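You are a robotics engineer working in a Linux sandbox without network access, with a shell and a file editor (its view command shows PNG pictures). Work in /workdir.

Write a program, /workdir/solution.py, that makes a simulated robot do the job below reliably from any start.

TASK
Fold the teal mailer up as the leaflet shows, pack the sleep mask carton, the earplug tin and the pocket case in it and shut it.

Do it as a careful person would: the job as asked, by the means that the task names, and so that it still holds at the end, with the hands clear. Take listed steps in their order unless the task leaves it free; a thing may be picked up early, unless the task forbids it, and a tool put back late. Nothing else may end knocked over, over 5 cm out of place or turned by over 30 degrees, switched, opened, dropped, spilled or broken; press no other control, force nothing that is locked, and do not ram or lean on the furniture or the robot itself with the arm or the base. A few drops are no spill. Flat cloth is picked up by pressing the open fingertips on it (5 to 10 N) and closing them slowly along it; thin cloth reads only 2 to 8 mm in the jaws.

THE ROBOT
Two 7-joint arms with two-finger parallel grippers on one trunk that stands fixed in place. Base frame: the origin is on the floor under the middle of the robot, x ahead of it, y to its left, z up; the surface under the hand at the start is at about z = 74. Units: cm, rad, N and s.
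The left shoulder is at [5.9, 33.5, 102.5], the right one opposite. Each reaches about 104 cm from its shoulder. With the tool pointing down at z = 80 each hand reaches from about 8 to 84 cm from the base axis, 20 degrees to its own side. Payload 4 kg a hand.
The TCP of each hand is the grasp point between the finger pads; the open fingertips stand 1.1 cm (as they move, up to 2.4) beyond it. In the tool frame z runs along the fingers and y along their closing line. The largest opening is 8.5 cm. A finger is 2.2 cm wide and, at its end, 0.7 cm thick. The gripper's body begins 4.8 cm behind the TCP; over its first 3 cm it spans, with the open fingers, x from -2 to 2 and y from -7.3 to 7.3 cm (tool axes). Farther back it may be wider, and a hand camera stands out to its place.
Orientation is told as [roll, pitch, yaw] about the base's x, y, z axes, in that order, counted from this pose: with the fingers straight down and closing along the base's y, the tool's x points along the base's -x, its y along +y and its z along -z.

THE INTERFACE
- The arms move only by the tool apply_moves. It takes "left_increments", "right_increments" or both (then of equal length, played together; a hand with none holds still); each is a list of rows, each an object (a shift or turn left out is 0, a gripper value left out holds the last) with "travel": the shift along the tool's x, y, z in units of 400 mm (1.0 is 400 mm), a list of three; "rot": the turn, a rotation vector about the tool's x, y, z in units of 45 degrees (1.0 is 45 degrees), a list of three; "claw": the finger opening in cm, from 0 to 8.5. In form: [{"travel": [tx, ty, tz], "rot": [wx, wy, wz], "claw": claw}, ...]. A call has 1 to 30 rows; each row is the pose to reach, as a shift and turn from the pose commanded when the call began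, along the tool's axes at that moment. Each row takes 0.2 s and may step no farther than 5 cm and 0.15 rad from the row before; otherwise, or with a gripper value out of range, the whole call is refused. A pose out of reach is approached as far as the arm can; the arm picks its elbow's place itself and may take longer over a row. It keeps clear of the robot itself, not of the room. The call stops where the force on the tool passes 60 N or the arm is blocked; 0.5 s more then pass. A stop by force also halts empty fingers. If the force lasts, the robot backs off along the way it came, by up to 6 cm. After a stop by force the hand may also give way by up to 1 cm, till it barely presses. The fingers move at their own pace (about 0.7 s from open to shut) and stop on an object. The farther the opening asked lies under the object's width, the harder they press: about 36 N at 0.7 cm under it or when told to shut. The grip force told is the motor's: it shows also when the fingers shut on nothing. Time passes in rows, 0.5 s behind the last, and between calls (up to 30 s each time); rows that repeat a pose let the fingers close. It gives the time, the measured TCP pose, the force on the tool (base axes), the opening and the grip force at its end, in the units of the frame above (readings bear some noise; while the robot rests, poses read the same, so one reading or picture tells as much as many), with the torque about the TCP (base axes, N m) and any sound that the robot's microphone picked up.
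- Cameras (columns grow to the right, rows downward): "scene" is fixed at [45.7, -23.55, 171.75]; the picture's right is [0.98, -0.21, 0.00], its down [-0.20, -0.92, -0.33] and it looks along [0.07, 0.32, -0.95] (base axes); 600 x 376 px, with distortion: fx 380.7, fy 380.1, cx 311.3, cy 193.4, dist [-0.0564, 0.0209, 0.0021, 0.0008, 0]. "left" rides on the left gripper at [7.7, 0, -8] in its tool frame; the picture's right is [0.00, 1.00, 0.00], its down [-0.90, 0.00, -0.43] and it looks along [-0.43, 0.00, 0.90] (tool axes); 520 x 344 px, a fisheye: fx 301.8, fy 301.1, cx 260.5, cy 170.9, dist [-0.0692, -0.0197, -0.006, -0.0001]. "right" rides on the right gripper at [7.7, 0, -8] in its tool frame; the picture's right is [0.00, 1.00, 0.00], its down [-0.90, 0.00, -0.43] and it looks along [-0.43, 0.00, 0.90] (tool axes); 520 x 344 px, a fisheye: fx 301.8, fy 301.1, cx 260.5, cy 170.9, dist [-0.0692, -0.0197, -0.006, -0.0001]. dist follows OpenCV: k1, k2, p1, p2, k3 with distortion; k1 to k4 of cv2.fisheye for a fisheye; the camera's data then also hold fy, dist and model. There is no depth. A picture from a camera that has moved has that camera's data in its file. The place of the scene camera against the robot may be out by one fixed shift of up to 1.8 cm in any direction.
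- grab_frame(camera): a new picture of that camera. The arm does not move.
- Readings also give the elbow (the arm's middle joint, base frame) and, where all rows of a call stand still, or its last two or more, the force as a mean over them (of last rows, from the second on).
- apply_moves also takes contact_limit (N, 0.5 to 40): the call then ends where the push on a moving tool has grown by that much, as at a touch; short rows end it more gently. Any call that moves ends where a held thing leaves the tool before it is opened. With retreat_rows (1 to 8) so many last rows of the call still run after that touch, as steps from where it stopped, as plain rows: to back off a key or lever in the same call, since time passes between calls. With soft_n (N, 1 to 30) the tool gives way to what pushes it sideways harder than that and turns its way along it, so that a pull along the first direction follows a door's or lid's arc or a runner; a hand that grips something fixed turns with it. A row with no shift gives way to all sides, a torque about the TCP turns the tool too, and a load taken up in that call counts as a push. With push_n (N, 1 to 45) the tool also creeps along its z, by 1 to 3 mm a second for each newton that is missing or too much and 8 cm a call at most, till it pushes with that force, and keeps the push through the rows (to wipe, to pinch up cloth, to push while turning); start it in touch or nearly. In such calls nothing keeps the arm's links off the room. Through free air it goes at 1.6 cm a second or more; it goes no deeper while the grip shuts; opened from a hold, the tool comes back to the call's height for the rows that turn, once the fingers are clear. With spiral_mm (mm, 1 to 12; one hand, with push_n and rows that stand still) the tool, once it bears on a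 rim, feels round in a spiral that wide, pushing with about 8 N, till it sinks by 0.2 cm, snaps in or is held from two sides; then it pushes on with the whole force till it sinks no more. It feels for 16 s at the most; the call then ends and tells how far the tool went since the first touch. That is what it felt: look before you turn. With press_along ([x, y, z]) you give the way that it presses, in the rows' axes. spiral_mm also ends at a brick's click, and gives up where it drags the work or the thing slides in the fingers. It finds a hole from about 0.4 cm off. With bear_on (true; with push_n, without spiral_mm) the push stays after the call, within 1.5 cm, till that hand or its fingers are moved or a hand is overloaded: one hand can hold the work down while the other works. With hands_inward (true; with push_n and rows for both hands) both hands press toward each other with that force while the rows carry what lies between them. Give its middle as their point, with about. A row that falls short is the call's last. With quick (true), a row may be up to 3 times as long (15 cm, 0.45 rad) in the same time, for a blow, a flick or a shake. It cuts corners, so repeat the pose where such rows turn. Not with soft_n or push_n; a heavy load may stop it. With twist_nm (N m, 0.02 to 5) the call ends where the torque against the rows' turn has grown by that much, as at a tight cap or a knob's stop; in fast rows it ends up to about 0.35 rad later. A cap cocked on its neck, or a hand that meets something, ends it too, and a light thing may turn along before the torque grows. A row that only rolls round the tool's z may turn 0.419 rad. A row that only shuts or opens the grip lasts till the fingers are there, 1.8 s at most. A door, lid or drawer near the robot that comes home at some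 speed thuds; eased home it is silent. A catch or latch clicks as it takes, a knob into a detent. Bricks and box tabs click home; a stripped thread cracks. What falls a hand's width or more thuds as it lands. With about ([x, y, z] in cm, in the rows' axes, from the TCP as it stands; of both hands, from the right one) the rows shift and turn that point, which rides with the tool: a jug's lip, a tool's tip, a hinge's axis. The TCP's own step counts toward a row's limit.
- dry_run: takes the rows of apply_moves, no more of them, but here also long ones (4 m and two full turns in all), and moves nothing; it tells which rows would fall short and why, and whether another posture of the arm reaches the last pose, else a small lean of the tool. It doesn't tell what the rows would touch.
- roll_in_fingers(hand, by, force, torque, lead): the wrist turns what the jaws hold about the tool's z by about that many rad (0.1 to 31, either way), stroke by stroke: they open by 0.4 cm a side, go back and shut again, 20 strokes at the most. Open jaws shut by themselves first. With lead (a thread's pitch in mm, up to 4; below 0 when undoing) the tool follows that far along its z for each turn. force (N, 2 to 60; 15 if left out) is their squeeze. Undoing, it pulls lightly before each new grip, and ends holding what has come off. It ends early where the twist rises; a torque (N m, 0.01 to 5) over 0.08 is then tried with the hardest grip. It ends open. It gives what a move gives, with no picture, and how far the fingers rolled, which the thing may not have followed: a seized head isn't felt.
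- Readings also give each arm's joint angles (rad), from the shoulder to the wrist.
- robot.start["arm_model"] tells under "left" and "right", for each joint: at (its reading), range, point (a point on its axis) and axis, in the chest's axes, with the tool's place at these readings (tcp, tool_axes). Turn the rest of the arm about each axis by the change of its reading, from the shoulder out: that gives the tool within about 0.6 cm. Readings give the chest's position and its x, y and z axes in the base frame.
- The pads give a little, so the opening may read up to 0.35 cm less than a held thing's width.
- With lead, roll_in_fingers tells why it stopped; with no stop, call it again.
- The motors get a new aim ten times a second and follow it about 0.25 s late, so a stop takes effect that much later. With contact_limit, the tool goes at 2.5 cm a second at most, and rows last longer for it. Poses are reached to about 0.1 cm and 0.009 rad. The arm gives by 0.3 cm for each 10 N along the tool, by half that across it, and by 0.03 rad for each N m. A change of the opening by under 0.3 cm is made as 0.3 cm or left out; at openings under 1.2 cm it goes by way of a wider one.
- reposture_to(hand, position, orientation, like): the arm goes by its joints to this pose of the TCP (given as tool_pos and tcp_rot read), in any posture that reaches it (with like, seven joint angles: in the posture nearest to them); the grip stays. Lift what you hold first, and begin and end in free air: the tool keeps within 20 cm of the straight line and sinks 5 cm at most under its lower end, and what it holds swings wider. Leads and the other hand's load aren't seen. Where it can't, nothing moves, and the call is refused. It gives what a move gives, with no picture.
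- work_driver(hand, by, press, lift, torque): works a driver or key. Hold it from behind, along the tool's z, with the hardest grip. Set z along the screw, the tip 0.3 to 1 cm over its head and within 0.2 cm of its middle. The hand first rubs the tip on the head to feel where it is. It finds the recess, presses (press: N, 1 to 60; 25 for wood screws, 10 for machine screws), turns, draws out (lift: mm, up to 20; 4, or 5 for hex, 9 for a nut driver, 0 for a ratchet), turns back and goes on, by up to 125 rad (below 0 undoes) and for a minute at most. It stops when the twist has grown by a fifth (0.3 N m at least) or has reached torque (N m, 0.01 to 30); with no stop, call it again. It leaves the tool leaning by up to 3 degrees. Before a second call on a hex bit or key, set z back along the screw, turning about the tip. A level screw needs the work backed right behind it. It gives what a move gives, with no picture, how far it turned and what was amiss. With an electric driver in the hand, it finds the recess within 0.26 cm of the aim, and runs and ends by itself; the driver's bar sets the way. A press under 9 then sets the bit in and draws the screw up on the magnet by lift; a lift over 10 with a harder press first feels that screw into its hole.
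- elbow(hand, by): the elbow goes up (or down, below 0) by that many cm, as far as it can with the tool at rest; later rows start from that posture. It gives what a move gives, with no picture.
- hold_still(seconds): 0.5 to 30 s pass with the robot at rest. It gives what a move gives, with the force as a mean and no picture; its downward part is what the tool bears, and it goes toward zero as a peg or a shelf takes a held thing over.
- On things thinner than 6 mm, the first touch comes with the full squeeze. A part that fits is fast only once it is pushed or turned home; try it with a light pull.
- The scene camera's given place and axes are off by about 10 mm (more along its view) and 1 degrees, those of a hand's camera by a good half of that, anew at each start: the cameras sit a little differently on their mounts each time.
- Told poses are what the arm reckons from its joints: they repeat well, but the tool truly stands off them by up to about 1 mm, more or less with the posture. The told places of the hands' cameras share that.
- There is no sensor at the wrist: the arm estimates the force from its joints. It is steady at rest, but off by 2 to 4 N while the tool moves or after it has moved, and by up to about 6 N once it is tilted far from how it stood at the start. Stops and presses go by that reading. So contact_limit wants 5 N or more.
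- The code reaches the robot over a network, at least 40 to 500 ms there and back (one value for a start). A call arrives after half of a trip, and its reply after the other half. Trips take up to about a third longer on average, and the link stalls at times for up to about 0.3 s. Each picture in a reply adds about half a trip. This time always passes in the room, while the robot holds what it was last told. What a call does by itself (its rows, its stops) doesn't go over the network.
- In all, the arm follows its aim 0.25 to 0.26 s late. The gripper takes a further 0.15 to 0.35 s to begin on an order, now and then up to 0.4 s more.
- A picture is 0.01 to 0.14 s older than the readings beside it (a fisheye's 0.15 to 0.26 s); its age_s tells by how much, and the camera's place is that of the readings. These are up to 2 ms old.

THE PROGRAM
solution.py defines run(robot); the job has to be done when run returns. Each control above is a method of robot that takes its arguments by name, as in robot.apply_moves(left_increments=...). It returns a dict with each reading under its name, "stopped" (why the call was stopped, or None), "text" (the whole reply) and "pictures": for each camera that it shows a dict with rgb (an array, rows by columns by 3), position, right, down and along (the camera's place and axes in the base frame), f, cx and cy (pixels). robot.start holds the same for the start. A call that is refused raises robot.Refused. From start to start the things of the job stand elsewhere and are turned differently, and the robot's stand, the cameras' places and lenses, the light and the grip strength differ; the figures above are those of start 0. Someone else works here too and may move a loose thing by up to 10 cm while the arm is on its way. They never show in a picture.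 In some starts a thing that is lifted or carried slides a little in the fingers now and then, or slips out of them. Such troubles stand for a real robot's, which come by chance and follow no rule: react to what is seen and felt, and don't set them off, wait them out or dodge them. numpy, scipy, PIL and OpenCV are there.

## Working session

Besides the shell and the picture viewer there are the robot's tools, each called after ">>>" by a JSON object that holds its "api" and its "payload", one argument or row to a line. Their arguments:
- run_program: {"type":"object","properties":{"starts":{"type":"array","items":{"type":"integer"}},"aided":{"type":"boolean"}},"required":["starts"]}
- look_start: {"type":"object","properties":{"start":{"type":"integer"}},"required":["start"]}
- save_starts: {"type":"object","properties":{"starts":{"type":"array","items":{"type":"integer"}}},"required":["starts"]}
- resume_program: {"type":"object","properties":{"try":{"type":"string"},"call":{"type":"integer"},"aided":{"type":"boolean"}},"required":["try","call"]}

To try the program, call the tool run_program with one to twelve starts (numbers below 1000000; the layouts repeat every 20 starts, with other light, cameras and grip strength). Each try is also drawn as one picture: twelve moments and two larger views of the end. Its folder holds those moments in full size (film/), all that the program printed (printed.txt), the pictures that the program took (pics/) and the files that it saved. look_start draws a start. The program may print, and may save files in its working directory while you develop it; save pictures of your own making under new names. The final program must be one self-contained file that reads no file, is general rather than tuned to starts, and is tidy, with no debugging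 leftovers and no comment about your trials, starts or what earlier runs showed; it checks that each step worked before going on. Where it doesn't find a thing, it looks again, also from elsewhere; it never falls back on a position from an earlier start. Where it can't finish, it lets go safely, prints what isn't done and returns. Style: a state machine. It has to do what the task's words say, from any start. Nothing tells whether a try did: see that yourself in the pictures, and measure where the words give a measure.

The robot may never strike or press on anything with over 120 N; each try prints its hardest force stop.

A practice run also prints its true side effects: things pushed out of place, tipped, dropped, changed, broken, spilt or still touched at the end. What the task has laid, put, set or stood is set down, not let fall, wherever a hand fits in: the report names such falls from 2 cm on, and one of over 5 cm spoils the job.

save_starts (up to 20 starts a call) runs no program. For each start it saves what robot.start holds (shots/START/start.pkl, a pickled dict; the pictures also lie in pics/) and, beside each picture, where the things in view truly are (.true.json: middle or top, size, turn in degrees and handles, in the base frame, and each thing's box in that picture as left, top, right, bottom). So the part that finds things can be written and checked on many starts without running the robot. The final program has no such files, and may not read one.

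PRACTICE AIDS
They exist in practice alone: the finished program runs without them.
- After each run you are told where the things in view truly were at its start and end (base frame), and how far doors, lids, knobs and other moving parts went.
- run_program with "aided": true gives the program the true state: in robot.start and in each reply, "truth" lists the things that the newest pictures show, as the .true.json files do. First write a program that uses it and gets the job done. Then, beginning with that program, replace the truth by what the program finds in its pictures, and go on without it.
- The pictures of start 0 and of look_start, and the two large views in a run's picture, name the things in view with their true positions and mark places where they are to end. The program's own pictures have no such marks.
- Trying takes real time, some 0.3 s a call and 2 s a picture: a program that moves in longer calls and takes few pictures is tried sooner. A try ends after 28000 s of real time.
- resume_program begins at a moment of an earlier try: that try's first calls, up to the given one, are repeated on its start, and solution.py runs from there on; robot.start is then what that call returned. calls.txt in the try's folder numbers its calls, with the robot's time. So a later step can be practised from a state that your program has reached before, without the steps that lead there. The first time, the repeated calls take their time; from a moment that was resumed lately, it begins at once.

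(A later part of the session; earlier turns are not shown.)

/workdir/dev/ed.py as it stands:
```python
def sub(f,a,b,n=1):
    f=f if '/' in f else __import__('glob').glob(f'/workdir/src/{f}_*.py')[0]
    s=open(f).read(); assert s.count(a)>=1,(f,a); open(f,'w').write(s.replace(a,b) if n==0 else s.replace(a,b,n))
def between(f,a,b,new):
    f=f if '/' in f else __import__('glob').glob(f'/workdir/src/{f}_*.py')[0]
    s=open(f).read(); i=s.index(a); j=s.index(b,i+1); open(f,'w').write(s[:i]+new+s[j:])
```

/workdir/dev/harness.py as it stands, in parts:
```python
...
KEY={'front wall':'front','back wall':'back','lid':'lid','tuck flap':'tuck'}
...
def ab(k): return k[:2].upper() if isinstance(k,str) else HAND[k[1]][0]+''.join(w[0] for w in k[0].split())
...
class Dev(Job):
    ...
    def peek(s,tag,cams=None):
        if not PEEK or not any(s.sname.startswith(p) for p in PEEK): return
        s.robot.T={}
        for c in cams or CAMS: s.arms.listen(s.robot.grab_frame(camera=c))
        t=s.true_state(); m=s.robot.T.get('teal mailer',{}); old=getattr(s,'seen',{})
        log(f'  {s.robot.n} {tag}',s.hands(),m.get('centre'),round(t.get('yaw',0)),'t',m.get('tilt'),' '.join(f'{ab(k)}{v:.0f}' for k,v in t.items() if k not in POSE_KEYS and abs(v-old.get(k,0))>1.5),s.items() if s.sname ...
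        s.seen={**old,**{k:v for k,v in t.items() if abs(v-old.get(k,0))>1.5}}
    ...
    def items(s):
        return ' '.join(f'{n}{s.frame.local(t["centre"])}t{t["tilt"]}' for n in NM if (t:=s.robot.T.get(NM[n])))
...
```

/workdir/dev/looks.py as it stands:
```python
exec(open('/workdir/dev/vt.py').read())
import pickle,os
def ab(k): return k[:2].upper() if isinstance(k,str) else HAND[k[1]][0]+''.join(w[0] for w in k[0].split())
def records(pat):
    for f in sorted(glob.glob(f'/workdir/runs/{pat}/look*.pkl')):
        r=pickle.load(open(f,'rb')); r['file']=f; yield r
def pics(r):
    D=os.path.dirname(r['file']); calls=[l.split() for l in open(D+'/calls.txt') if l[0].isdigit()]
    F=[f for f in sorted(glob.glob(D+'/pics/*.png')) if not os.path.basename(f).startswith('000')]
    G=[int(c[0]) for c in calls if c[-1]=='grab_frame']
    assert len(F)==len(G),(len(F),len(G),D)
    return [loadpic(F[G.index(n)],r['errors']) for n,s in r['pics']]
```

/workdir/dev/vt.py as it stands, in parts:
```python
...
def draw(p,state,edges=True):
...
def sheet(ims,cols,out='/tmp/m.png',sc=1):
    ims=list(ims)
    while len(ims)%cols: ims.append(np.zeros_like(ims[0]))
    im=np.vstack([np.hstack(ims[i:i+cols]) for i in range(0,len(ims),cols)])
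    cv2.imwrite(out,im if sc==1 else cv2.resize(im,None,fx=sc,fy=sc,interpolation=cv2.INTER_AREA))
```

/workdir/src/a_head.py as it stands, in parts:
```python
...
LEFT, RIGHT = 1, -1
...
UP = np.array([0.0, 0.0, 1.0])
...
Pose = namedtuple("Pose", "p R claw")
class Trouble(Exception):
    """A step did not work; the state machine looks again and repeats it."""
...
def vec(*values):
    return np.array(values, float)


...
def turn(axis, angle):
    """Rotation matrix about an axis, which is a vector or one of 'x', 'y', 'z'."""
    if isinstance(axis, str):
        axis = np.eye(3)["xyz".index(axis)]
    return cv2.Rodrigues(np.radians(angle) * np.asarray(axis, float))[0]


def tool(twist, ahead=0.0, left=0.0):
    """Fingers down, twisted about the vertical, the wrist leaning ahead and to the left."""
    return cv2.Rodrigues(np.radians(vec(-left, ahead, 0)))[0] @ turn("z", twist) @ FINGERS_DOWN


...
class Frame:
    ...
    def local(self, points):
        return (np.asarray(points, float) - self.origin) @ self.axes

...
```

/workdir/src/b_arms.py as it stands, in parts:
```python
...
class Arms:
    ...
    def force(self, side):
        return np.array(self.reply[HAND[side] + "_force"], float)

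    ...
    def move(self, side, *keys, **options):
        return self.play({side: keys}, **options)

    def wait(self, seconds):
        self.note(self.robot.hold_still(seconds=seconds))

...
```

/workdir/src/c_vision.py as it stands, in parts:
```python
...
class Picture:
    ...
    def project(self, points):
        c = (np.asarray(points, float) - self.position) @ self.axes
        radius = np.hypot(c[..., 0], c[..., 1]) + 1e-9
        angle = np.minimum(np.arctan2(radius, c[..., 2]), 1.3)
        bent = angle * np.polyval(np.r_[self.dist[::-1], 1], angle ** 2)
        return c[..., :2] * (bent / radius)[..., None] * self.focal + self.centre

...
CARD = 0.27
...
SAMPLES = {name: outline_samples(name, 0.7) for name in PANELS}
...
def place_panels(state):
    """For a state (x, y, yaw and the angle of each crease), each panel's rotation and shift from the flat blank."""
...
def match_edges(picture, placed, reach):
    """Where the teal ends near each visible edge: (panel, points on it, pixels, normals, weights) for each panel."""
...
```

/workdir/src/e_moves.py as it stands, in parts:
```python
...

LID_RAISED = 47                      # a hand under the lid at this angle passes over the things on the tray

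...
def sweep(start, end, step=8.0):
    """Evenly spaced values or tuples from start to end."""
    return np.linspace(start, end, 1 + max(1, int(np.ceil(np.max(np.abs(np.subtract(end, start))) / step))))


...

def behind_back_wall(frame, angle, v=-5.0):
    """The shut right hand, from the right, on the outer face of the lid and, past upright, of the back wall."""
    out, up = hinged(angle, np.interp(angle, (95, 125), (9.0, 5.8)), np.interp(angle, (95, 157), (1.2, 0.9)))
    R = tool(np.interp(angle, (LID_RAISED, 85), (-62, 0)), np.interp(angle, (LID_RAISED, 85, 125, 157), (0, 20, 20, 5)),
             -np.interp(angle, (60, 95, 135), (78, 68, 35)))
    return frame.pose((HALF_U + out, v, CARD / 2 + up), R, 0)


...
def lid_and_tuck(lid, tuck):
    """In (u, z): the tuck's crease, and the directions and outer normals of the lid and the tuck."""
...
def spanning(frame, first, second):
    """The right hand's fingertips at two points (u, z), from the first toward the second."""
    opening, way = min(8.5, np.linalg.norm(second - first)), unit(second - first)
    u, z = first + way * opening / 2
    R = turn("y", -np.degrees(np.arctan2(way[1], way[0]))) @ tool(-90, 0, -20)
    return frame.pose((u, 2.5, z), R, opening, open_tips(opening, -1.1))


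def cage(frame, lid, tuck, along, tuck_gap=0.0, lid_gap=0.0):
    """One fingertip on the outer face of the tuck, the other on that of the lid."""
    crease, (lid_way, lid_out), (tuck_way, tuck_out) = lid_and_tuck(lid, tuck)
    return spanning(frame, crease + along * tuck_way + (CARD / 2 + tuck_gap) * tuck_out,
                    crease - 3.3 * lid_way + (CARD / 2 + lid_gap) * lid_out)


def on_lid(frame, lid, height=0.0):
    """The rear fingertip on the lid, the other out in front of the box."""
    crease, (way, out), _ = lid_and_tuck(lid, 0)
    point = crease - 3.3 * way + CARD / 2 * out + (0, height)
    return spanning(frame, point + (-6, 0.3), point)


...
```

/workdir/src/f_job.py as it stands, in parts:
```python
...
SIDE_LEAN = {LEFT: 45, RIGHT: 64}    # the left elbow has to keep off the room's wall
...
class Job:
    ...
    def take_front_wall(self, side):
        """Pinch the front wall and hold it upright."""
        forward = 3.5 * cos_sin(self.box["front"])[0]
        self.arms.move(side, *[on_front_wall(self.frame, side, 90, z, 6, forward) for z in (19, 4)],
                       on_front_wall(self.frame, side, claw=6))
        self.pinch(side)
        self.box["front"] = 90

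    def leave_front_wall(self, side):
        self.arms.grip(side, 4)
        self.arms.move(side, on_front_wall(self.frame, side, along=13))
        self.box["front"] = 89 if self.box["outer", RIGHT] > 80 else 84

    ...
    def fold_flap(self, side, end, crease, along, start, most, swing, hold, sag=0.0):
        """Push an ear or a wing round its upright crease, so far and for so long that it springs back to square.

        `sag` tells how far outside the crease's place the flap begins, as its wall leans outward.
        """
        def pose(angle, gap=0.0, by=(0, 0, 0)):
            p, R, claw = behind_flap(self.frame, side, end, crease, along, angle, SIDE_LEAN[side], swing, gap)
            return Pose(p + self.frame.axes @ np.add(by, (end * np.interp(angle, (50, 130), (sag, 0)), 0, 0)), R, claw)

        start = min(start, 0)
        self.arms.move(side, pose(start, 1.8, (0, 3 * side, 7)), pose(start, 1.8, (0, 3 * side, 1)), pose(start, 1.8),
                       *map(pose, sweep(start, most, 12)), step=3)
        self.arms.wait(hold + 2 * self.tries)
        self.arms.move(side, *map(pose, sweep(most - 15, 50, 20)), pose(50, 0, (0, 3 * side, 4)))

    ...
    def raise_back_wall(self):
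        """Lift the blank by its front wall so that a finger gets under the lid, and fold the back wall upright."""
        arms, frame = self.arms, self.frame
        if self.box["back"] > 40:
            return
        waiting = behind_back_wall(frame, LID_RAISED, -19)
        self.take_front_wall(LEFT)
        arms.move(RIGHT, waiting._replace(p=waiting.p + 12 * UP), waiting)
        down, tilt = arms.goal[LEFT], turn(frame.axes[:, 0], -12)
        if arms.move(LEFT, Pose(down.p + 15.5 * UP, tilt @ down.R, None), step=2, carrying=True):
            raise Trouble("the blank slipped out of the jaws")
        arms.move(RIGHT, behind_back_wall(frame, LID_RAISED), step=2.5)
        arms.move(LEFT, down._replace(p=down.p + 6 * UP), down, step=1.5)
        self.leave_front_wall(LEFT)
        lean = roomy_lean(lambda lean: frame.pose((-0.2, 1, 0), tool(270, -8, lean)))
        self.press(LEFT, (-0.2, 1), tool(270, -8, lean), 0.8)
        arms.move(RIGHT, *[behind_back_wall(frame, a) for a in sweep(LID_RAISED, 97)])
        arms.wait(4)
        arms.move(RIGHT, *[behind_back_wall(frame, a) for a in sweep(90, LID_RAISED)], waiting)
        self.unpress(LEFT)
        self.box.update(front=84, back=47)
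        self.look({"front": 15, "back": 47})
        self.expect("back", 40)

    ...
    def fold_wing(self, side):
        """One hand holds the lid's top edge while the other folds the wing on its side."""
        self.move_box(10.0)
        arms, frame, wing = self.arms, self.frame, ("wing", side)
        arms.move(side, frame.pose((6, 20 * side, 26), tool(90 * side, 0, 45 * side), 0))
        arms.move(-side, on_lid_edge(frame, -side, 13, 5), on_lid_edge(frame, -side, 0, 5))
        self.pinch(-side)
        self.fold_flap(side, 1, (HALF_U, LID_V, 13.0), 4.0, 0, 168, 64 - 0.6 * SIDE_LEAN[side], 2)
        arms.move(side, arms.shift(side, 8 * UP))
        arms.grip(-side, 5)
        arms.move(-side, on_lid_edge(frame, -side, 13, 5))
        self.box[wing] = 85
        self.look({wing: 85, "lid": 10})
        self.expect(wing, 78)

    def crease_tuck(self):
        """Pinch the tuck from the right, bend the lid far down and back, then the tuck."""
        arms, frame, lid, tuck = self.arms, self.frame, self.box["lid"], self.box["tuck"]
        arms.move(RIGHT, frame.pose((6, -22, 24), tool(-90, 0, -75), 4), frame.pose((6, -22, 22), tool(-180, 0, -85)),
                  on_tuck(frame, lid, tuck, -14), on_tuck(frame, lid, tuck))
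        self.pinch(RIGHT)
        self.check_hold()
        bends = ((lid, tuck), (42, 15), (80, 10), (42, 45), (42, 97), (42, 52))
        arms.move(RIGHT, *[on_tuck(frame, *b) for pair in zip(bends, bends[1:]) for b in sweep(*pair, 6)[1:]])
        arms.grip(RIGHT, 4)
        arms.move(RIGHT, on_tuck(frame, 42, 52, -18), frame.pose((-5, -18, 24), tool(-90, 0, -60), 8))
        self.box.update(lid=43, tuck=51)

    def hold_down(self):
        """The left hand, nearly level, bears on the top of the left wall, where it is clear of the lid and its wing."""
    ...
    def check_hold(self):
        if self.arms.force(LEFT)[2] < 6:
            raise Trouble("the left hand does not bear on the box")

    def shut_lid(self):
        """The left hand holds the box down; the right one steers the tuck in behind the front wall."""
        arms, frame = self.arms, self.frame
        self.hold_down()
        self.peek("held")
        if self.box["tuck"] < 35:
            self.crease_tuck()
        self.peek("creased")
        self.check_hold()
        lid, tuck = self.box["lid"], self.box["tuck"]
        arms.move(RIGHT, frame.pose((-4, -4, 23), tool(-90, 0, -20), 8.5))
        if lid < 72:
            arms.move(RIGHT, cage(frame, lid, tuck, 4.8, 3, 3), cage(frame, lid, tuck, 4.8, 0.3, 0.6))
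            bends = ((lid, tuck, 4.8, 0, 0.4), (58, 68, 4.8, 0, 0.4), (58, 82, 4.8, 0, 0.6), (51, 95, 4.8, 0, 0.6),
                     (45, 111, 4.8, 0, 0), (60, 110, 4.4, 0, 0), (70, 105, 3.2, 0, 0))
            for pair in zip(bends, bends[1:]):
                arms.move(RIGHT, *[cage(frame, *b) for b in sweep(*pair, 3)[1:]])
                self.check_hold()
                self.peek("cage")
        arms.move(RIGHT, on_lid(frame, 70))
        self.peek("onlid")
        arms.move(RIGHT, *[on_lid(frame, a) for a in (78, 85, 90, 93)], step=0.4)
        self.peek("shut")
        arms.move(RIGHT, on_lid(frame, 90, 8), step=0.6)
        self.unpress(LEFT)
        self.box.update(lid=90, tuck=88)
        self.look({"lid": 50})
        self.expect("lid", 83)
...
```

View /tmp/m.png

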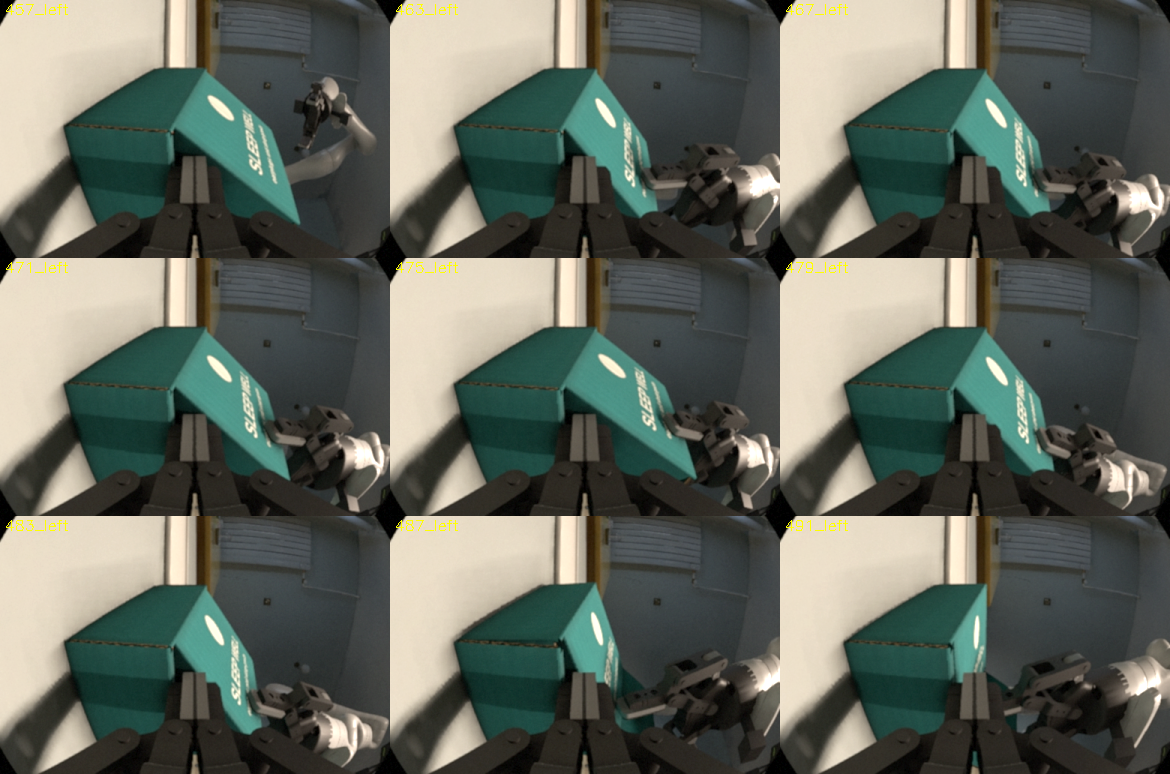

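```bash
cd /workdir; awk '/== raise_back/{f=1} f' runs/083_start9/log.txt | head -14 | cut -c1-170; echo; grep -A4 "== raise_back_wall () try0" runs/083_start{1,3,7,11,12,13,14}/log.txt runs/080*/log.txt | grep look | sed 's/.*start//' | cut -c1-120; echo; awk '/== shut_lid/{f=1} f' runs/083_start7/log.txt | cut -c1-170; awk '/== square_up/{f=1} f' runs/083_start11/log.txt | head -12| cut -c1-170
```

```text
88 == raise_back_wall () try0 t=188
   ! 99 ["left hand out of reach, approached as far as the arm can: row 1 (row 1: the arm can't take that pose from this posture; short by 0.0 cm and 0.07 rad)"]
  110 look [41.5 22.3 -4.5] err [ 0.1 -0.  -0.5] sup 0.66 ro 0/9 rbe 0/19 rw 0/-34 FR 77/78
111 == crease_back_wall () try0 t=245
   ! 122 ['stopped in row 4 (left hand): the held thing left the tool; the commanded pose is now the measured one']
  127 look [41.9 22.4 -3.2] err [ 0.1  0.  -0.2] sup 0.68 ro 0/10 FR 78/79 rbe 13/19 lbe -10/-1
  TROUBLE 127 back stands at only 36 degrees ['crease_back_wall:1164', 'expect:925'] 
133 == crease_back_wall () try1 t=301
  142 look [41.8 22.4 -3.1] err [ 0.  -0.  -0.1] sup 0.68 rw 0/-43 rbe 18/19 lbe -2/-1 ro 0/10
   ! 150 ['stopped in row 4 (left hand): the held thing left the tool; the commanded pose is now the measured one']
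  155 look [42.4 22.4 -1.7] err [ 0.1 -0.2  0.3] sup 0.67 ro 0/10 FR 78/80 rbe 12/19 lbe -1/-1
  TROUBLE 155 back stands at only 38 degrees ['crease_back_wall:1164', 'expect:925'] 
161 == crease_back_wall () try2 t=360
  170 look [42.3 22.5 -1.8] err [ 0.  -0.1  0.2] sup 0.70 rw 0/-43 rbe 18/19 lbe -2/-1 ro 0/10

1/log.txt-  110 look [37.3 21.4  4.8] err [-0.  -0.1 -0.2] sup 0.87 FR 82/83
1/log.txt-  127 look [37.2 21.4  4.8] err [-0.1 -0.1 -0.2] sup 0.95 LI 1/1 lbe -10/-9 rbe -10/-7
3/log.txt-  110 look [47.  15.2  3.3] err [ 0.2 -0.   0.3] sup 0.85 
3/log.txt-  127 look [46.7 15.1  2.5] err [0.1 0.  0.5] sup 0.94 LI 1/1 lbe -10/-9 rbe -9/-8
7/log.txt-  110 look [41.2 14.4 -2.4] err [-0.   0.1 -0.4] sup 0.75 FR 85/87
7/log.txt-  127 look [40.8 14.4 -3.3] err [-0.  -0.  -0.3] sup 0.83 LI 1/1 rbe -13/-10 lbe -12/-10
11/log.txt-  142 look [46.2 13.9 -0.4] err [0.  0.  0.6] sup 0.82 rbe 0/8
11/log.txt-  159 look [45.9 14.  -1.1] err [ 0.   0.1 -0.1] sup 0.84 LI 1/1 rbe -10/-10 lbe -11/-10
12/log.txt-  110 look [36.5 14.7  4.6] err [-0.  -0.1 -0.4] sup 0.76 FR 84/86
12/log.txt-  127 look [36.2 14.8  4. ] err [-0.1 -0.   0. ] sup 0.84 LI 0/1 lbe -12/-10 rbe -12/-10
13/log.txt-  110 look [36.5 18.  -1.1] err [ 0.1 -0.  -0.1] sup 0.83 
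13/log.txt-  127 look [36.  18.  -1.9] err [ 0.  -0.   0.1] sup 0.91 LI 2/1 rbe -11/-9 lbe -10/-9
14/log.txt-  134 look [46.8 13.4  2.7] err [ 0.   0.  -0.3] sup 0.77 
14/log.txt-  151 look [46.7 13.4  2.6] err [ 0.  -0.  -0.4] sup 0.86 LI 2/1 lbe -11/-9 rbe -10/-9
0/log.txt-  103 look [46.5 14.2  1.3] err [0.  0.  0.3] sup 0.74 
10/log.txt-  126 look [46.3 27.6  0.8] err [-0.1  0.1 -0.2] sup 0.79 
10/log.txt-  143 look [47.3 28.4  4. ] err [-0.1  0.  -0. ] sup 0.89 LI 5/4 lbe -12/-10 FR 85/86
6/log.txt-  102 look [36.9 26.9  3. ] err [-0.   0.1  0. ] sup 0.85 rbe 0/10
6/log.txt-  119 look [36.6 26.8  2.5] err [-0.1 -0.  -0.5] sup 0.95 LI 0/1 lbe -8/-8 rbe -8/-6
8/log.txt-  115 look [43.   9.7 19.4] err [-0.  -0.1 -0.6] sup 0.81 FR 90/90

365 == shut_lid () try0 t=922
   ! 380 ['stopped in row 6 (right hand): the held thing left the tool; the commanded pose is now the measured one']
  TROUBLE 393 the mailer does not look as expected ['shut_lid:1395', 'look:1455', 'look:914', 'measure:1444', 'measure:919'] 
399 == shut_lid () try1 t=1017
  408 look [45.1  9.9  0.2] err [-0.3 -0.   0.2] sup 0.82 LI 51/48 TU 45/45
  425 look [45.3  9.8  0.3] err [-0.2 -0.   0.3] sup 0.81 LI 88/92
426 end 1075.0
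39 == square_up () try0 t=79
  45 look [48.4 13.8 -4.1] err [-0.1 -0.  -0.1] sup 0.95 
  53 look [47.4 14.  -0.6] err [-0.1  0.   0.4] sup 0.93 
54 == raise_front_wall () try0 t=104
  63 look [47.4 14.  -0.8] err [-0.1  0.   0.2] sup 0.75 
  79 look [47.1 14.  -0.3] err [-0.1 -0.  -0.3] sup 0.97 lfe 5/0 rfe 3/0 FR -5/2
  TROUBLE 79 front stands at only -5 degrees ['raise_front_wall:1126', 'expect:925'] 
85 == raise_front_wall () try1 t=199
  94 look [47.2 14.  -0.3] err [-0.  -0.  -0.3] sup 0.98 lfe 1/0 rfe 2/0 FR 1/2
  97 look [47.2 14.  -0.3] err [-0.  -0.  -0.3] sup 0.93 
  103 look [47.2 13.9 -0.3] err [-0.  -0.1 -0.3] sup 0.76 
  119 look [46.8 13.9  0.3] err [-0.1 -0.   0.3] sup 0.96 rfe -32/-34 lfe -30/-34 FR 92/93
```

```bash
cd /workdir; cat > /tmp/t.py <<'E'
exec(open('/workdir/dev/looks.py').read())
for r in records('08[03]*'):
    if r['state']=='raise_back_wall': print(r['file'][14:-4],round(r['fit']['y']),round(r['fit']['back']),r['truth'].get('back'),r['truth'].get('lid'))
E
python3 /tmp/t.py; python3 - <<'E'
import numpy as np
np.set_printoptions(precision=2,suppress=True,linewidth=200)
for d,a,b in (('083_start11',56,70),('083_start3',0,0)):
    J=np.loadtxt(f'/workdir/runs/{d}/joints.txt')
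    for r in J[(J[:,0]>=a)&(J[:,0]<=b)]: print(int(r[0]),r[1:4],'|',r[17:20],np.degrees(r[20:23]).round(1))
E
```

```text
080_start0/look0103 14 45 None None
080_start10/look0126 28 45 None None
080_start6/look0102 27 47 None None
080_start8/look0115 10 2 None None
080_start8/look0134 9 46 None None
083_start1/look0110 21 49 None None
083_start11/look0142 14 46 None None
083_start12/look0110 15 46 None None
083_start13/look0110 18 45 None None
083_start14/look0134 13 46 None None
083_start3/look0110 15 47 None None
083_start7/look0110 14 46 None None
083_start9/look0110 22 49 None None
56 [ 41.03  49.97 101.98] | [ 43.09 -37.93 102.02] [ -0.   0. -90.]
57 [ 41.03  49.97 101.97] | [ 43.01 -38.   102.02] [ -0.   0. -90.]
58 [54.67 20.1  95.94] | [ 43.01 -38.   102.02] [  0.  -0. -90.]
59 [54.56 20.03 95.84] | [ 43.01 -38.   102.02] [  0.  -0. -90.]
60 [51.97 16.98 77.84] | [ 43.01 -38.   102.02] [  0.  -0. -90.]
61 [51.9  17.02 76.62] | [ 42.98 -38.01 102.02] [  0.  -0. -90.]
62 [51.89 17.02 76.62] | [40.86  7.34 90.89] [ 18.9   6.3 -18.9]
64 [51.88 17.02 76.62] | [33.03 14.06 75.37] [-0.  -0.6  2.3]
65 [51.88 17.02 76.62] | [33.03 14.06 75.09] [ 0.  -0.6  2.3]
66 [51.88 17.02 76.62] | [34.25 14.05 75.08] [0.  0.  2.3]
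67 [51.89 17.02 76.62] | [34.28 14.14 75.36] [-0.6  0.6 -3.4]
68 [51.94 17.03 76.62] | [44.99 13.93 76.65] [ -0.6 -10.3  -0.6]
69 [51.87 17.01 76.62] | [44.97 13.95 76.68] [ -0.6 -10.3  -0.6]
70 [51.87 17.01 76.62] | [40.39 13.99 79.98] [ -0.6 -10.3  -0.6]
```

```bash
cd /workdir; python3 - <<'E'
import numpy as np
np.set_printoptions(precision=1,suppress=True,linewidth=200)
for d,a,b in (('083_start9',92,107),('083_start7',92,100)):
    J=np.loadtxt(f'/workdir/runs/{d}/joints.txt')
    for r in J[(J[:,0]>=a)&(J[:,0]<=b)]: print(int(r[0]),r[1:4],np.degrees(r[4:7]).round(),'|',r[17:20],np.degrees(r[20:23]).round())
E
grep " look" runs/083_start9/log.txt | sed -n 4,5p; grep " 87 look" runs/083_start7/log.txt; ls runs/083_start9/film | tr '\n' ' '; cat > /tmp/t.py <<'E'
exec(open('/workdir/dev/looks.py').read())
r=[r for r in records('083_start9') if r['state']=='raise_back_wall'][0]
sheet([draw(p,r['fit'],False) for p in pics(r)],2)
E
python3 /tmp/t.py
```

```text
92 [35.9 26.1 84.1] [ -1. -20. -92.] | [ 43. -38. 102.] [  0.  -0. -90.]
93 [36.  26.2 79.3] [ -0. -20. -92.] | [ 43. -38. 102.] [  0.  -0. -90.]
94 [36.  26.2 79.4] [ -0. -20. -92.] | [ 43. -38. 102.] [  0.  -0. -90.]
95 [36.  26.2 79.4] [ -0. -20. -92.] | [54.   0.2 80.5] [ 66.  60. -22.]
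96 [36.1 26.1 94.9] [  0. -32. -92.] | [53.9  0.2 80.5] [ 66.  60. -23.]
97 [36.2 26.4 94.9] [  1. -31. -90.] | [54.3 14.2 80.5] [ 66.  60. -22.]
98 [36.4 26.3 79.6] [  1. -20. -90.] | [54.  14.3 80.3] [ 66.  60. -22.]
99 [36.6 26.5 79.8] [  1. -21. -88.] | [54.3 14.2 80.5] [ 66.  60. -22.]
100 [35.8 26.3 89.4] [  1. -21. -88.] | [54.3 14.2 80.5] [ 66.  60. -22.]
101 [41.4 23.9 78.7] [ 10. -21. -89.] | [54.3 14.2 80.3] [ 66.  60. -22.]
102 [41.7 24.  77.8] [ 11. -21. -90.] | [54.2 14.1 80. ] [ 66.  59. -22.]
103 [40.6 23.6 77.2] [ 10. -21. -91.] | [49.4 14.1 84.2] [69. 15.  9.]
104 [40.5 23.6 77.1] [ 10. -21. -91.] | [49.3 14.1 84.2] [69. 15.  9.]
105 [40.5 23.6 76.8] [  9. -21. -89.] | [54.   0.3 80.5] [ 66.  60. -22.]
106 [41.3 24.  78.8] [ 10. -21. -89.] | [54.   0.3 80.4] [ 66.  60. -23.]
107 [36.9 34.1 99.1] [ -5.  36. 111.] | [37.4  7.9 99. ] [ 26.  28. -69.]
92 [36.4 18.5 84. ] [  0. -19. -91.] | [ 43. -38. 102.] [  1.   0. -91.]
93 [36.4 18.5 79.3] [  0. -19. -92.] | [ 43. -38. 102.] [  1.   0. -91.]
94 [36.4 18.5 79.3] [  0. -19. -92.] | [ 43. -38. 102.] [  1.   0. -91.]
95 [36.4 18.5 79.3] [  0. -19. -92.] | [53.7 -7.5 80.2] [ 65.  60. -23.]
96 [36.3 18.5 94.8] [  1. -32. -92.] | [53.7 -7.5 80.2] [ 65.  60. -23.]
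97 [36.2 18.8 94.7] [ -1. -31. -91.] | [54.4  6.2 80.3] [ 66.  61. -22.]
98 [36.5 18.5 79.4] [  1. -20. -92.] | [54.   6.5 80.2] [ 65.  60. -23.]
99 [36.4 18.5 79.4] [  1. -19. -92.] | [54.   6.5 80.2] [ 65.  60. -23.]
100 [36.4 18.5 89.4] [  1. -19. -92.] | [54.   6.5 80.2] [ 65.  60. -23.]
  71 look [42.1 21.8 -1.6] err [-0.  -0.1 -0.6] sup 0.77 
  87 look [41.7 21.8 -1.3] err [-0.   0.  -0.3] sup 0.94 rfe -25/-30 lfe -29/-30 FR 89/92
  87 look [41.9 14.2 -1.5] err [-0.1 -0.  -0.5] sup 0.97 lfe -27/-30 rfe -28/-30 FR 90/92
00_0s.png 01_27s.png 02_45s.png 03_74s.png 04_99s.png 05_126s.png 06_177s.png 07_228s.png 08_288s.png 09_366s.png 10_435s.png 11_535s.png 
```

View /tmp/m.png

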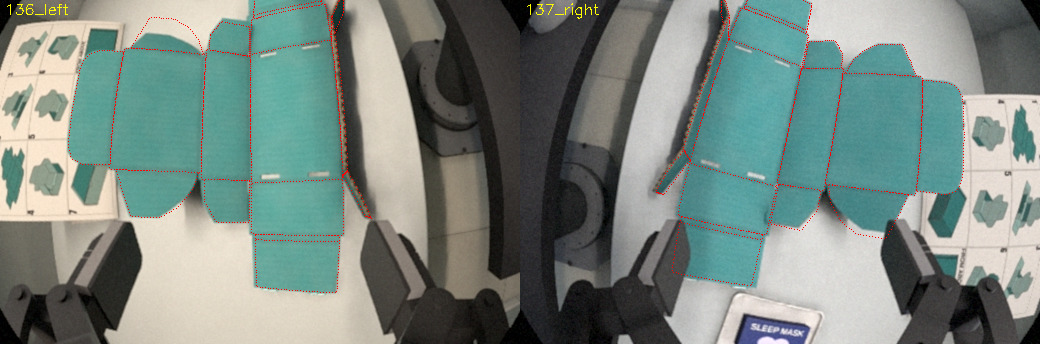

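```bash
cd /workdir; python3 - <<'E'
exec(open('dev/ed.py').read())
sub('e','''def behind_back_wall(''','''def under_lid(frame, v, above=0.0):
    """The shut right hand, from the right, low enough to get under the lid and high enough to pass over the tray."""
    return frame.pose((12.5, v, 4.2 + above), tool(-75, 0, -70), 0)


def behind_back_wall(''')
sub('e',"LID_RAISED = 47                      # a hand under the lid at this angle passes over the things on the tray","LID_RAISED = 47                      # the back wall's angle when the lid first rests on the right hand")
between('f','        if self.box["back"] > 40:','        self.leave_front_wall(LEFT)','''        if self.box["back"] > 40:
            return
        self.take_front_wall(LEFT)
        arms.move(RIGHT, under_lid(frame, -19, 12), under_lid(frame, -19))
        down, tilt = arms.goal[LEFT], turn(frame.axes[:, 0], -12)
        if arms.move(LEFT, Pose(down.p + frame.axes @ vec(2.5, 0, 15.5), tilt @ down.R, None), step=2, carrying=True):
            raise Trouble("the blank slipped out of the jaws")
        self.peek("lifted")
        arms.move(RIGHT, under_lid(frame, -9), behind_back_wall(frame, LID_RAISED), step=2)
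        self.peek("entered")
        arms.move(LEFT, down._replace(p=down.p + 6 * UP), down, step=1.5)
        self.peek("lowered")
''')
sub('f','''        arms.wait(4)
        arms.move(RIGHT, *[behind_back_wall(frame, a) for a in sweep(90, LID_RAISED)], waiting)''','''        arms.wait(8 + 4 * self.tries)
        self.peek("up")
        arms.move(RIGHT, *[behind_back_wall(frame, a) for a in sweep(90, LID_RAISED)], behind_back_wall(frame, LID_RAISED, -19))''')
sub('f','''        arms, frame = self.arms, self.frame
        waiting = behind_back_wall(frame, LID_RAISED, -19)
        arms.move(LEFT, frame.pose((0, 18.5, 16)''','''        self.raise_back_wall()
        arms, frame = self.arms, self.frame
        arms.move(LEFT, frame.pose((0, 18.5, 16)''')
sub('f','''        arms.move(RIGHT, waiting._replace(p=waiting.p + 12 * UP), waiting)
        arms.move(RIGHT, *[behind_back_wall(frame, a) for a in sweep(LID_RAISED, 178, 6)], step=1.5)''','''        arms.move(RIGHT, under_lid(frame, -19, 12), under_lid(frame, -19))
        arms.move(RIGHT, under_lid(frame, -9), *[behind_back_wall(frame, a) for a in sweep(LID_RAISED, 178, 6)], step=1.5)''')
sub('f','''        self.arms.wait(hold + 2 * self.tries)
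''','''        if hold + self.tries:
            self.arms.wait(hold + self.tries)
''')
sub('f','64 - 0.6 * SIDE_LEAN[side], 2)','64 - 0.6 * SIDE_LEAN[side], 0)')
sub('f','8.25','8.35',0)
sub('f','self.box.update(lid=43, tuck=51)','self.box.update(lid=40, tuck=46)')
between('f','            arms.move(RIGHT, cage(frame, lid, tuck, 4.8, 3, 3)','            for pair in zip(bends','''            arms.move(RIGHT, cage(frame, lid, tuck, 3.8, 3, 3), cage(frame, lid, tuck, 3.8, 0.3, 0.6))
            bends = ((lid, tuck, 3.8, 0, 0.4), (58, 68, 3.8, 0, 0.2), (58, 82, 3.8, 0, 0.3), (51, 95, 3.8, 0, 0.3),
                     (47, 112, 3.8, 0, 0), (60, 112, 3.6, 0, 0), (70, 105, 2.9, 0, 0))
''')
sub('dev/harness.py',"s.items() if s.sname.startswith('pack') else '')","s.items() if s.sname.startswith('pack') else [(ab(KEY[n]),s.frame.local(v['centre']).round(1).tolist()) for n,v in s.robot.T.items() if KEY.get(n) in (('wing',-1),('back ear',-1),'lid')] if tag in ('lifted','entered') else '')")
E
dev/mk "PEEK=['shut']; STOP=None; TRUTH=False; HALT=True; CAMS=('scene','right')"
```

```text
(no output)
```

>>> {"api": "resume_program", "payload": {
  "try": "083_start12",
  "call": 386,
  "aided": true
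}}

```text
start 12: the program ran to its end; ended at 1113 s after 50 calls; force stops 0; side effects: none; picture: runs/085_start12/film.png
truly, at the start (base frame, cm): teal mailer middle [39.8, 23.8, 74.1], turned -118.0 degrees; sleep mask carton middle [63.2, -11.2, 75.3], turned -94.0 degrees; teal mailer inside top [40.1, 23.7, 74.3], turned -118.0 degrees; earplug tin middle [55.7, -10.4, 75.3], turned -106.0 degrees; pocket case middle [48.7, -10.0, 75.3], turned -90.0 degrees; order tray middle [56.2, -10.5, 74.5], turned -96.0 degrees; teal mailer left back ear middle [52.6, 29.5, 74.1], turned to 0.0 degrees (shut 90.0, open 0.0); teal mailer left wall top middle [47.0, 37.5, 74.1], turned to 0.0 degrees (shut 90.0, open 0.0); teal mailer left outer wall middle [45.4, 34.5, 74.1], turned to -0.0 degrees (shut 90.0, open 0.0); teal mailer left inner wall middle [48.6, 40.6, 74.1], turned to 0.0 degrees (shut 90.0, open 0.0); teal mailer left lid wing middle [59.9, 24.6, 74.1], turned to 0.0 degrees (shut 90.0, open 0.0); teal mailer back wall middle [47.6, 19.7, 74.1], turned to -0.0 degrees (shut 90.0, open 0.0); teal mailer left front ear middle [37.2, 37.6, 74.1], turned to -0.0 degrees (shut 90.0, open 0.0); teal mailer lid middle [55.2, 15.7, 74.1], turned to -0.0 degrees (shut 90.0, open 0.0); teal mailer front wall middle [32.0, 27.9, 74.1], turned to 0.0 degrees (shut 90.0, open 0.0); teal mailer right lid wing middle [50.6, 6.8, 74.1], turned to 0.0 degrees (shut 90.0, open 0.0)
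truly, at the end (base frame, cm): teal mailer middle [44.5, 10.1, 74.1], turned -90.0 degrees; teal mailer tuck flap middle [38.8, 10.1, 86.9], turned to 49.6 degrees (shut 90.0, open 0.0); teal mailer left lid wing middle [44.3, 17.5, 82.2], turned to 98.2 degrees (shut 90.0, open 0.0); teal mailer right lid wing middle [44.3, 2.7, 82.1], turned to 96.4 degrees (shut 90.0, open 0.0); teal mailer left wall top middle [44.5, 18.7, 80.4], turned to 93.0 degrees (shut 90.0, open 0.0); teal mailer right wall top middle [44.6, 1.6, 80.4], turned to 92.3 degrees (shut 90.0, open 0.0); teal mailer lid middle [45.8, 10.1, 83.9], turned to 49.7 degrees (shut 90.0, open 0.0); teal mailer left outer wall middle [44.5, 19.0, 77.3], turned to 89.6 degrees (shut 90.0, open 0.0); teal mailer right outer wall middle [44.6, 1.3, 77.3], turned to 89.6 degrees (shut 90.0, open 0.0); teal mailer front wall middle [38.9, 10.1, 77.3], turned to 90.4 degrees (shut 90.0, open 0.0); teal mailer back wall middle [50.1, 10.1, 77.3], turned to 91.2 degrees (shut 90.0, open 0.0); order tray middle [56.2, -10.5, 74.5], turned -96.0 degrees
truly, parts that move: teal mailer left back ear turns from 90 (shut) to 0 (open) degrees: 0 at the start, 0 to 0 on the way, 0 at the end; teal mailer left wall top turns from 90 (shut) to 0 (open) degrees: 0 at the start, 0 to 93 on the way, 93 at the end; teal mailer left outer wall turns from 90 (shut) to 0 (open) degrees: -0 at the start, -0 to 90.4 on the way, 89.6 at the end; teal mailer left inner wall turns from 90 (shut) to 0 (open) degrees: 0 at the start, 0 to 86.5 on the way, 86.3 at the end; teal mailer left lid wing turns from 90 (shut) to 0 (open) degrees: 0 at the start, 0 to 106.8 on the way, 98.2 at the end; teal mailer back wall turns from 90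 (shut) to 0 (open) degrees: -0 at the start, -0 to 91.2 on the way, 91.2 at the end; teal mailer left front ear turns from 90 (shut) to 0 (open) degrees: -0 at the start, -0 to 89.7 on the way, 89.7 at the end; teal mailer lid turns from 90 (shut) to 0 (open) degrees: -0 at the start, -0 to 85.9 on the way, 49.7 at the end
```

```bash
cd /workdir; dev/lg 1 0 | cut -c1-220; dev/mk "PEEK=['raise_back','crease']; STOP='fold_ears'; TRUTH=False; HALT=True; CAMS=('scene','right')"
```

```text
runs/085_start12
resume /workdir/runs/084_start12/ckpt0386.pkl 0.0
386 == shut_lid () try0 t=1014
  393 held |l[3.2 8.  7.5] F[-2.  3. 25.] o0.00 [44.5, 10.3, 74.1] 0 t 0  
  402 creased |l[3.3 8.  7.5] F[ 1.  3. 25.] o0.00 [44.5, 10.2, 74.1] 0 t 0 lw102 LI40 BA90 TU46 
  407 cage |l[3.3 8.  7.5] F[ 1.  3. 24.] o0.00 |r[-3.8  3.7 10.6] F[ 1. -1. -0.] o6.34 [44.5, 10.2, 74.1] 0 t 0 TU62 LI56 
  410 cage |l[3.3 8.  7.5] F[ 1.  4. 24.] o0.00 |r[-3.5  3.7 10.4] F[-0. -3.  1.] o5.82 [44.5, 10.2, 74.1] 0 t 0 TU75 lw101 
  413 cage |l[3.3 8.  7.5] F[ 1.  3. 24.] o0.00 |r[-2.8  3.7 11.2] F[-2. -2. -1.] o5.31 [44.5, 10.2, 74.1] 0 t 0 TU85 LI51 
  416 cage |l[3.3 8.  7.5] F[ 2.  3. 24.] o0.00 |r[-2.1  3.6 11.6] F[-3. -2. -1.] o4.22 [44.5, 10.2, 74.1] 0 t 0 TU99 LI49 
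  419 cage |l[3.3 8.  7.5] F[ 1.  3. 24.] o0.00 |r[-2.9  3.6  9.9] F[-1. -1.  0.] o4.22 [44.6, 10.2, 74.1] 0 t 0 LI60 
  422 cage |l[3.3 8.  7.5] F[ 2.  3. 24.] o0.00 |r[-3.1  3.7  9.7] F[-0. -5. 15.] o4.32 [44.6, 10.2, 74.1] 0 t 0 TU97 FR88 
  425 onlid |l[3.3 8.  7.5] F[ 1.  3. 24.] o0.00 |r[-4.6  3.8  9.5] F[ 1. -1.  1.] o6.08 [44.6, 10.2, 74.1] 0 t 0 TU57 lw98 LI67 
  428 shut |l[3.3 8.  7.5] F[ 2.  2. 24.] o0.00 |r[-4.9  3.8  6.8] F[1. 0. 6.] o6.14 [44.6, 10.1, 74.1] 0 t 0 TU50 LI86 FR90 
  TROUBLE 433 the mailer does not look as expected ['shut_lid:1406', 'look:1466', 'look:919', 'measure:1455', 'measure:924'] 
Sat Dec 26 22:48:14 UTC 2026
```

>>> {"api": "resume_program", "payload": {
  "try": "083_start9",
  "call": 88,
  "aided": true
}}

```text
start 9: the program ran to its end; ended at 293 s after 48 calls; force stops 0; side effects: none; picture: runs/086_start9/film.png
truly, at the start (base frame, cm): teal mailer middle [40.2, 24.1, 74.1], turned -117.0 degrees; sleep mask carton middle [48.5, -7.1, 75.3], turned -11.0 degrees; teal mailer inside top [40.6, 23.9, 74.3], turned -117.0 degrees; earplug tin middle [46.8, -14.4, 75.3], turned -23.0 degrees; pocket case middle [45.6, -21.3, 75.3], turned -7.0 degrees; order tray middle [46.9, -13.9, 74.5], turned -13.0 degrees; teal mailer left back ear middle [52.9, 30.0, 74.1], turned to 0.0 degrees (shut 90.0, open 0.0); teal mailer back wall middle [48.1, 20.1, 74.1], turned to -0.0 degrees (shut 90.0, open 0.0); teal mailer left outer wall middle [45.6, 34.8, 74.1], turned to -0.0 degrees (shut 90.0, open 0.0); teal mailer left wall top middle [47.2, 37.9, 74.1], turned to 0.0 degrees (shut 90.0, open 0.0); teal mailer left lid wing middle [60.3, 25.2, 74.1], turned to 0.0 degrees (shut 90.0, open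 0.0); teal mailer left inner wall middle [48.7, 41.0, 74.1], turned to 0.0 degrees (shut 90.0, open 0.0); teal mailer lid middle [55.8, 16.3, 74.1], turned to -0.0 degrees (shut 90.0, open 0.0); teal mailer left front ear middle [37.4, 37.8, 74.1], turned to -0.0 degrees (shut 90.0, open 0.0); teal mailer front wall middle [32.4, 28.1, 74.1], turned to 0.0 degrees (shut 90.0, open 0.0); teal mailer right lid wing middle [51.3, 7.3, 74.1], turned to 0.0 degrees (shut 90.0, open 0.0)
truly, at the end (base frame, cm): teal mailer middle [40.5, 21.9, 74.2], turned -93.0 degrees; sleep mask carton middle [48.5, -7.1, 75.3], turned -11.0 degrees; teal mailer inside top [40.9, 21.9, 74.3], turned -93.0 degrees; earplug tin middle [46.8, -14.4, 75.3], turned -23.0 degrees; pocket case middle [45.6, -21.3, 75.3], turned -7.0 degrees; teal mailer right lid wing middle [48.7, 11.4, 85.6], turned to 1.4 degrees (shut 90.0, open 0.0); teal mailer left lid wing middle [49.9, 31.4, 85.5], turned to 0.1 degrees (shut 90.0, open 0.0); teal mailer tuck flap middle [51.5, 21.3, 93.5], turned to -0.0 degrees (shut 90.0, open 0.0); teal mailer left front ear middle [34.3, 33.1, 77.1], turned to -24.2 degrees (shut 90.0, open 0.0); teal mailer right front ear middle [32.9, 11.7, 77.1], turned to -29.5 degrees (shut 90.0, open 0.0); teal mailer lid middle [49.3, 21.4, 85.5], turned to 1.3 degrees (shut 90.0, open 0.0); teal mailer right back ear middle [46.6, 10.6, 77.0], turned to -7.5 degrees (shut 90.0, open 0.0); teal mailer left back ear middle [47.9, 32.5, 77.0], turned to -7.6 degrees (shut 90.0, open 0.0); teal mailer right wall top middle [39.6, 6.5, 74.2], turned to 1.0 degrees (shut 90.0, open 0.0); teal mailer right outer wall middle [39.8, 10.0, 74.2], turned to 0.1 degrees (shut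 90.0, open 0.0); teal mailer left outer wall middle [41.2, 33.9, 74.2], turned to -0.0 degrees (shut 90.0, open 0.0)
truly, parts that move: teal mailer left back ear turns from 90 (shut) to 0 (open) degrees: 0 at the start, -17 to 0.1 on the way, -7.6 at the end; teal mailer back wall turns from 90 (shut) to 0 (open) degrees: -0 at the start, -0 to 146.5 on the way, 146.5 at the end; teal mailer left outer wall turns from 90 (shut) to 0 (open) degrees: -0 at the start, -0 to 6.7 on the way, -0 at the end; teal mailer left wall top turns from 90 (shut) to 0 (open) degrees: 0 at the start, -0.5 to 0.8 on the way, -0.4 at the end; teal mailer left lid wing turns from 90 (shut) to 0 (open) degrees: 0 at the start, 0 to 0.1 on the way, 0.1 at the end; teal mailer left inner wall turns from 90 (shut) to 0 (open) degrees: 0 at the start, 0 to 0.6 on the way, 0.4 at the end; teal mailer lid turns from 90 (shut) to 0 (open) degrees: -0 at the start, -0 to 3.5 on the way, 1.3 at the end; teal mailer left front ear turns from 90 (shut) to 0 (open) degrees: -0 at the start, -54.1 to -0 on the way, -24.2 at the end
```

```bash
cd /workdir; dev/lg 1 0 | cut -c1-290
```

```text
runs/086_start9
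resume /workdir/runs/083_start9/ckpt0088.pkl 0.0
88 == raise_back_wall () try0 t=188
  98 lifted |l[-3.2  2.9 18.8] F[1. 0. 0.] o0.26 |r[ 12.3 -18.9   4.2] F[ 1. -1. -0.] o0.00 [43.5, 20.2, 88.1] -1 t 30 FR62 [('rw', [17.4, -13.1, 8.3]), ('rbe', [9.5, -13.2, 12.4])]
  101 entered |l[-3.2  3.2 18.7] F[-1.  6.  1.] o0.33 |r[12.6 -5.2  6. ] F[ 1. -5. -0.] o0.00 [43.8, 20.7, 88.5] 0 t 23 FR70 BA2 rbe-8 rw3 ro-4 [('LI', [18.7, -1.9, 9.0]), ('rbe', [10.4, -12.3, 13.4]), ('rw', [18.9, -11.7, 11.0])]
  104 lowered |l[-5.6  3.4  3.1] F[2. 1. 4.] o0.26 |r[12.4 -5.   5.9] F[ 0.  0. -2.] o0.00 [41.1, 21.8, 76.7] -1 t 26 FR116 rbe1 lo2 ro1 
  112 up |l[-0.2  1.1  0.6] F[-3.  3. 21.] o0.00 |r[ 5.8 -5.1  9.2] F[ 4. -2.  1.] o0.00 [40.9, 21.9, 74.1] -2 t 0 BA90 FR88 LI3 rbe8 lo0 lfe-24 
  118 look [40.8 21.9 -2.4] err [-0.1 -0.  -0.4] sup 0.75 
119 == crease_back_wall () try0 t=247
   ! 130 ['stopped in row 4 (left hand): the held thing left the tool; the commanded pose is now the measured one']
  135 look [40.6 21.9 -3.4] err [ 0.1  0.  -0.4] sup 0.78 LI -0/1 rbe -9/-8 lbe -13/-8
136 == fold_ears (1,) try0 t=293
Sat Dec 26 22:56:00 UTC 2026
```

```bash
cd /workdir; cat > /tmp/t.py <<'E'
exec(open('/workdir/dev/looks.py').read())
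from collections import defaultdict
acc=defaultdict(list); E=[]
for r in records('083_*'):
    if r['state']!='fold_wing' or 'x' not in r['truth']: continue
    t={**r['fit'],**r['truth']}; t['yaw']=r['fit']['yaw']; pl=place_panels(t); E.append([r['fit'][k]-t[k] for k in ('x','y','lid','back','front')])
    for p in pics(r):
        for name,face,px,ac,found in match_edges(p,pl,4):
            R,tt=pl[name]; W=face@R.T+tt; miss=np.sum((px-p.project(W))*ac,axis=1)*np.linalg.norm(W-p.position,axis=1)/300
            pts,nor,cut=SAMPLES[name]
            for f,m,ok in zip(face,miss,found):
                i=np.argmin(np.linalg.norm(pts[:,:2]-f[:2],axis=1))
                if ok: acc[str(name),tuple(np.round(nor[i][:2]).astype(int).tolist()),p.side].append(m)
print(np.mean(E,0),np.std(E,0),len(E))
for k,v in sorted(acc.items()):
    if len(v)>50: print(k,len(v),round(np.median(v),2),round(np.std(v),2))
E
python3 /tmp/t.py
```

```text
[-0.15 -0.08  0.91  0.    0.  ] [0.07 0.11 0.44 0.   0.  ] 17
("('front ear', -1)", (0, 1), 1) 67 -0.39 0.26
("('inner', -1)", (-1, 0), -1) 54 0.13 0.15
("('inner', 1)", (-1, 0), 1) 56 0.08 0.12
("('outer', -1)", (-1, 0), -1) 56 0.1 0.11
("('outer', -1)", (0, -1), 1) 246 0.18 0.04
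("('outer', -1)", (1, 0), -1) 125 -0.09 0.14
("('outer', 1)", (0, 1), -1) 211 0.08 0.11
("('outer', 1)", (1, 0), 1) 108 -0.13 0.06
("('strip', -1)", (0, 1), 1) 232 0.0 0.04
("('strip', 1)", (0, -1), -1) 201 -0.08 0.11
("('wing', -1)", (0, -1), -1) 107 0.11 0.13
("('wing', -1)", (0, -1), 1) 92 0.18 0.13
("('wing', -1)", (0, 1), -1) 80 -0.14 0.11
("('wing', -1)", (1, 0), -1) 120 -0.16 0.1
("('wing', -1)", (1, 0), 1) 94 -0.04 0.13
("('wing', 1)", (0, -1), 1) 167 -0.21 0.05
("('wing', 1)", (0, 1), -1) 118 0.13 0.16
("('wing', 1)", (0, 1), 1) 80 0.17 0.12
("('wing', 1)", (1, 0), -1) 110 -0.05 0.09
("('wing', 1)", (1, 0), 1) 114 -0.02 0.09
('floor', (-1, 0), -1) 390 0.16 0.13
('floor', (-1, 0), 1) 381 0.19 0.13
('floor', (0, -1), -1) 270 0.03 0.14
('floor', (0, 1), 1) 270 -0.01 0.06
('lid', (0, -1), -1) 109 0.01 0.12
('lid', (0, 1), 1) 202 -0.05 0.07
('tuck', (0, -1), -1) 118 -0.04 0.11
('tuck', (0, -1), 1) 82 0.2 0.08
('tuck', (0, 1), -1) 52 -0.01 0.1
('tuck', (0, 1), 1) 110 -0.17 0.08
('tuck', (1, 0), -1) 244 -0.17 0.09
('tuck', (1, 0), 1) 232 -0.23 0.05
```

```bash
cd /workdir; python3 - <<'E'
exec(open('dev/ed.py').read())
between('f','    def shut_lid(self):','        arms.move(RIGHT, on_lid(frame, 70))','''    def steer_tuck(self):
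        """With a fingertip on the lid and one on the tuck, bend the tuck under and lower it behind the front wall."""
        def follow(*bends):
            for pair in zip(bends, bends[1:]):
                arms.move(RIGHT, *[cage(frame, *bend) for bend in sweep(*pair, 3)[1:]])
                self.check_hold()
                self.peek("cage")

        arms, frame, start = self.arms, self.frame, (self.box["lid"], self.box["tuck"], 3.8)
        arms.move(RIGHT, cage(frame, *start, 3), cage(frame, *start, 0.3))
        follow(start, (58, 68, 3.8), (58, 82, 3.8), (51, 97, 3.8), (47, 112, 3.8))
        for tuck in (122, 130, 138):
            way_in = (47, 112, 3.8), (47, tuck, 3.8), (60, tuck, 3.6), (70, tuck - 9, 2.9)
            follow(*way_in)
            if np.linalg.norm(arms.force(RIGHT)) < 10:
                return
            follow(*way_in[::-1])
        raise Trouble("the tuck does not pass the front wall")

    def shut_lid(self):
        """The left hand holds the box down; the right one steers the tuck in and presses the lid home."""
        arms, frame = self.arms, self.frame
        self.hold_down()
        if self.box["tuck"] < 35:
            self.crease_tuck()
        self.peek("creased")
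        self.check_hold()
        arms.move(RIGHT, frame.pose((-4, -4, 23), tool(-90, 0, -20), 8.5))
        if self.box["lid"] < 72:
            self.steer_tuck()
''')
between('e','def cage(','def on_lid(','''def cage(frame, lid, tuck, along, gap=0.0):
    """One fingertip on the outer face of the tuck, `along` it, the other on that of the lid."""
    crease, (lid_way, lid_out), (tuck_way, tuck_out) = lid_and_tuck(lid, tuck)
    return spanning(frame, crease + along * tuck_way + (CARD / 2 + gap) * tuck_out,
                    crease - 3.3 * lid_way + (CARD / 2 + gap + np.interp(tuck, (95, 112), (0.3, 0.1))) * lid_out)


''')
E
dev/mk "PEEK=['shut']; STOP=None; TRUTH=False; HALT=True; CAMS=('scene','right')"
```

```text
(no output)
```

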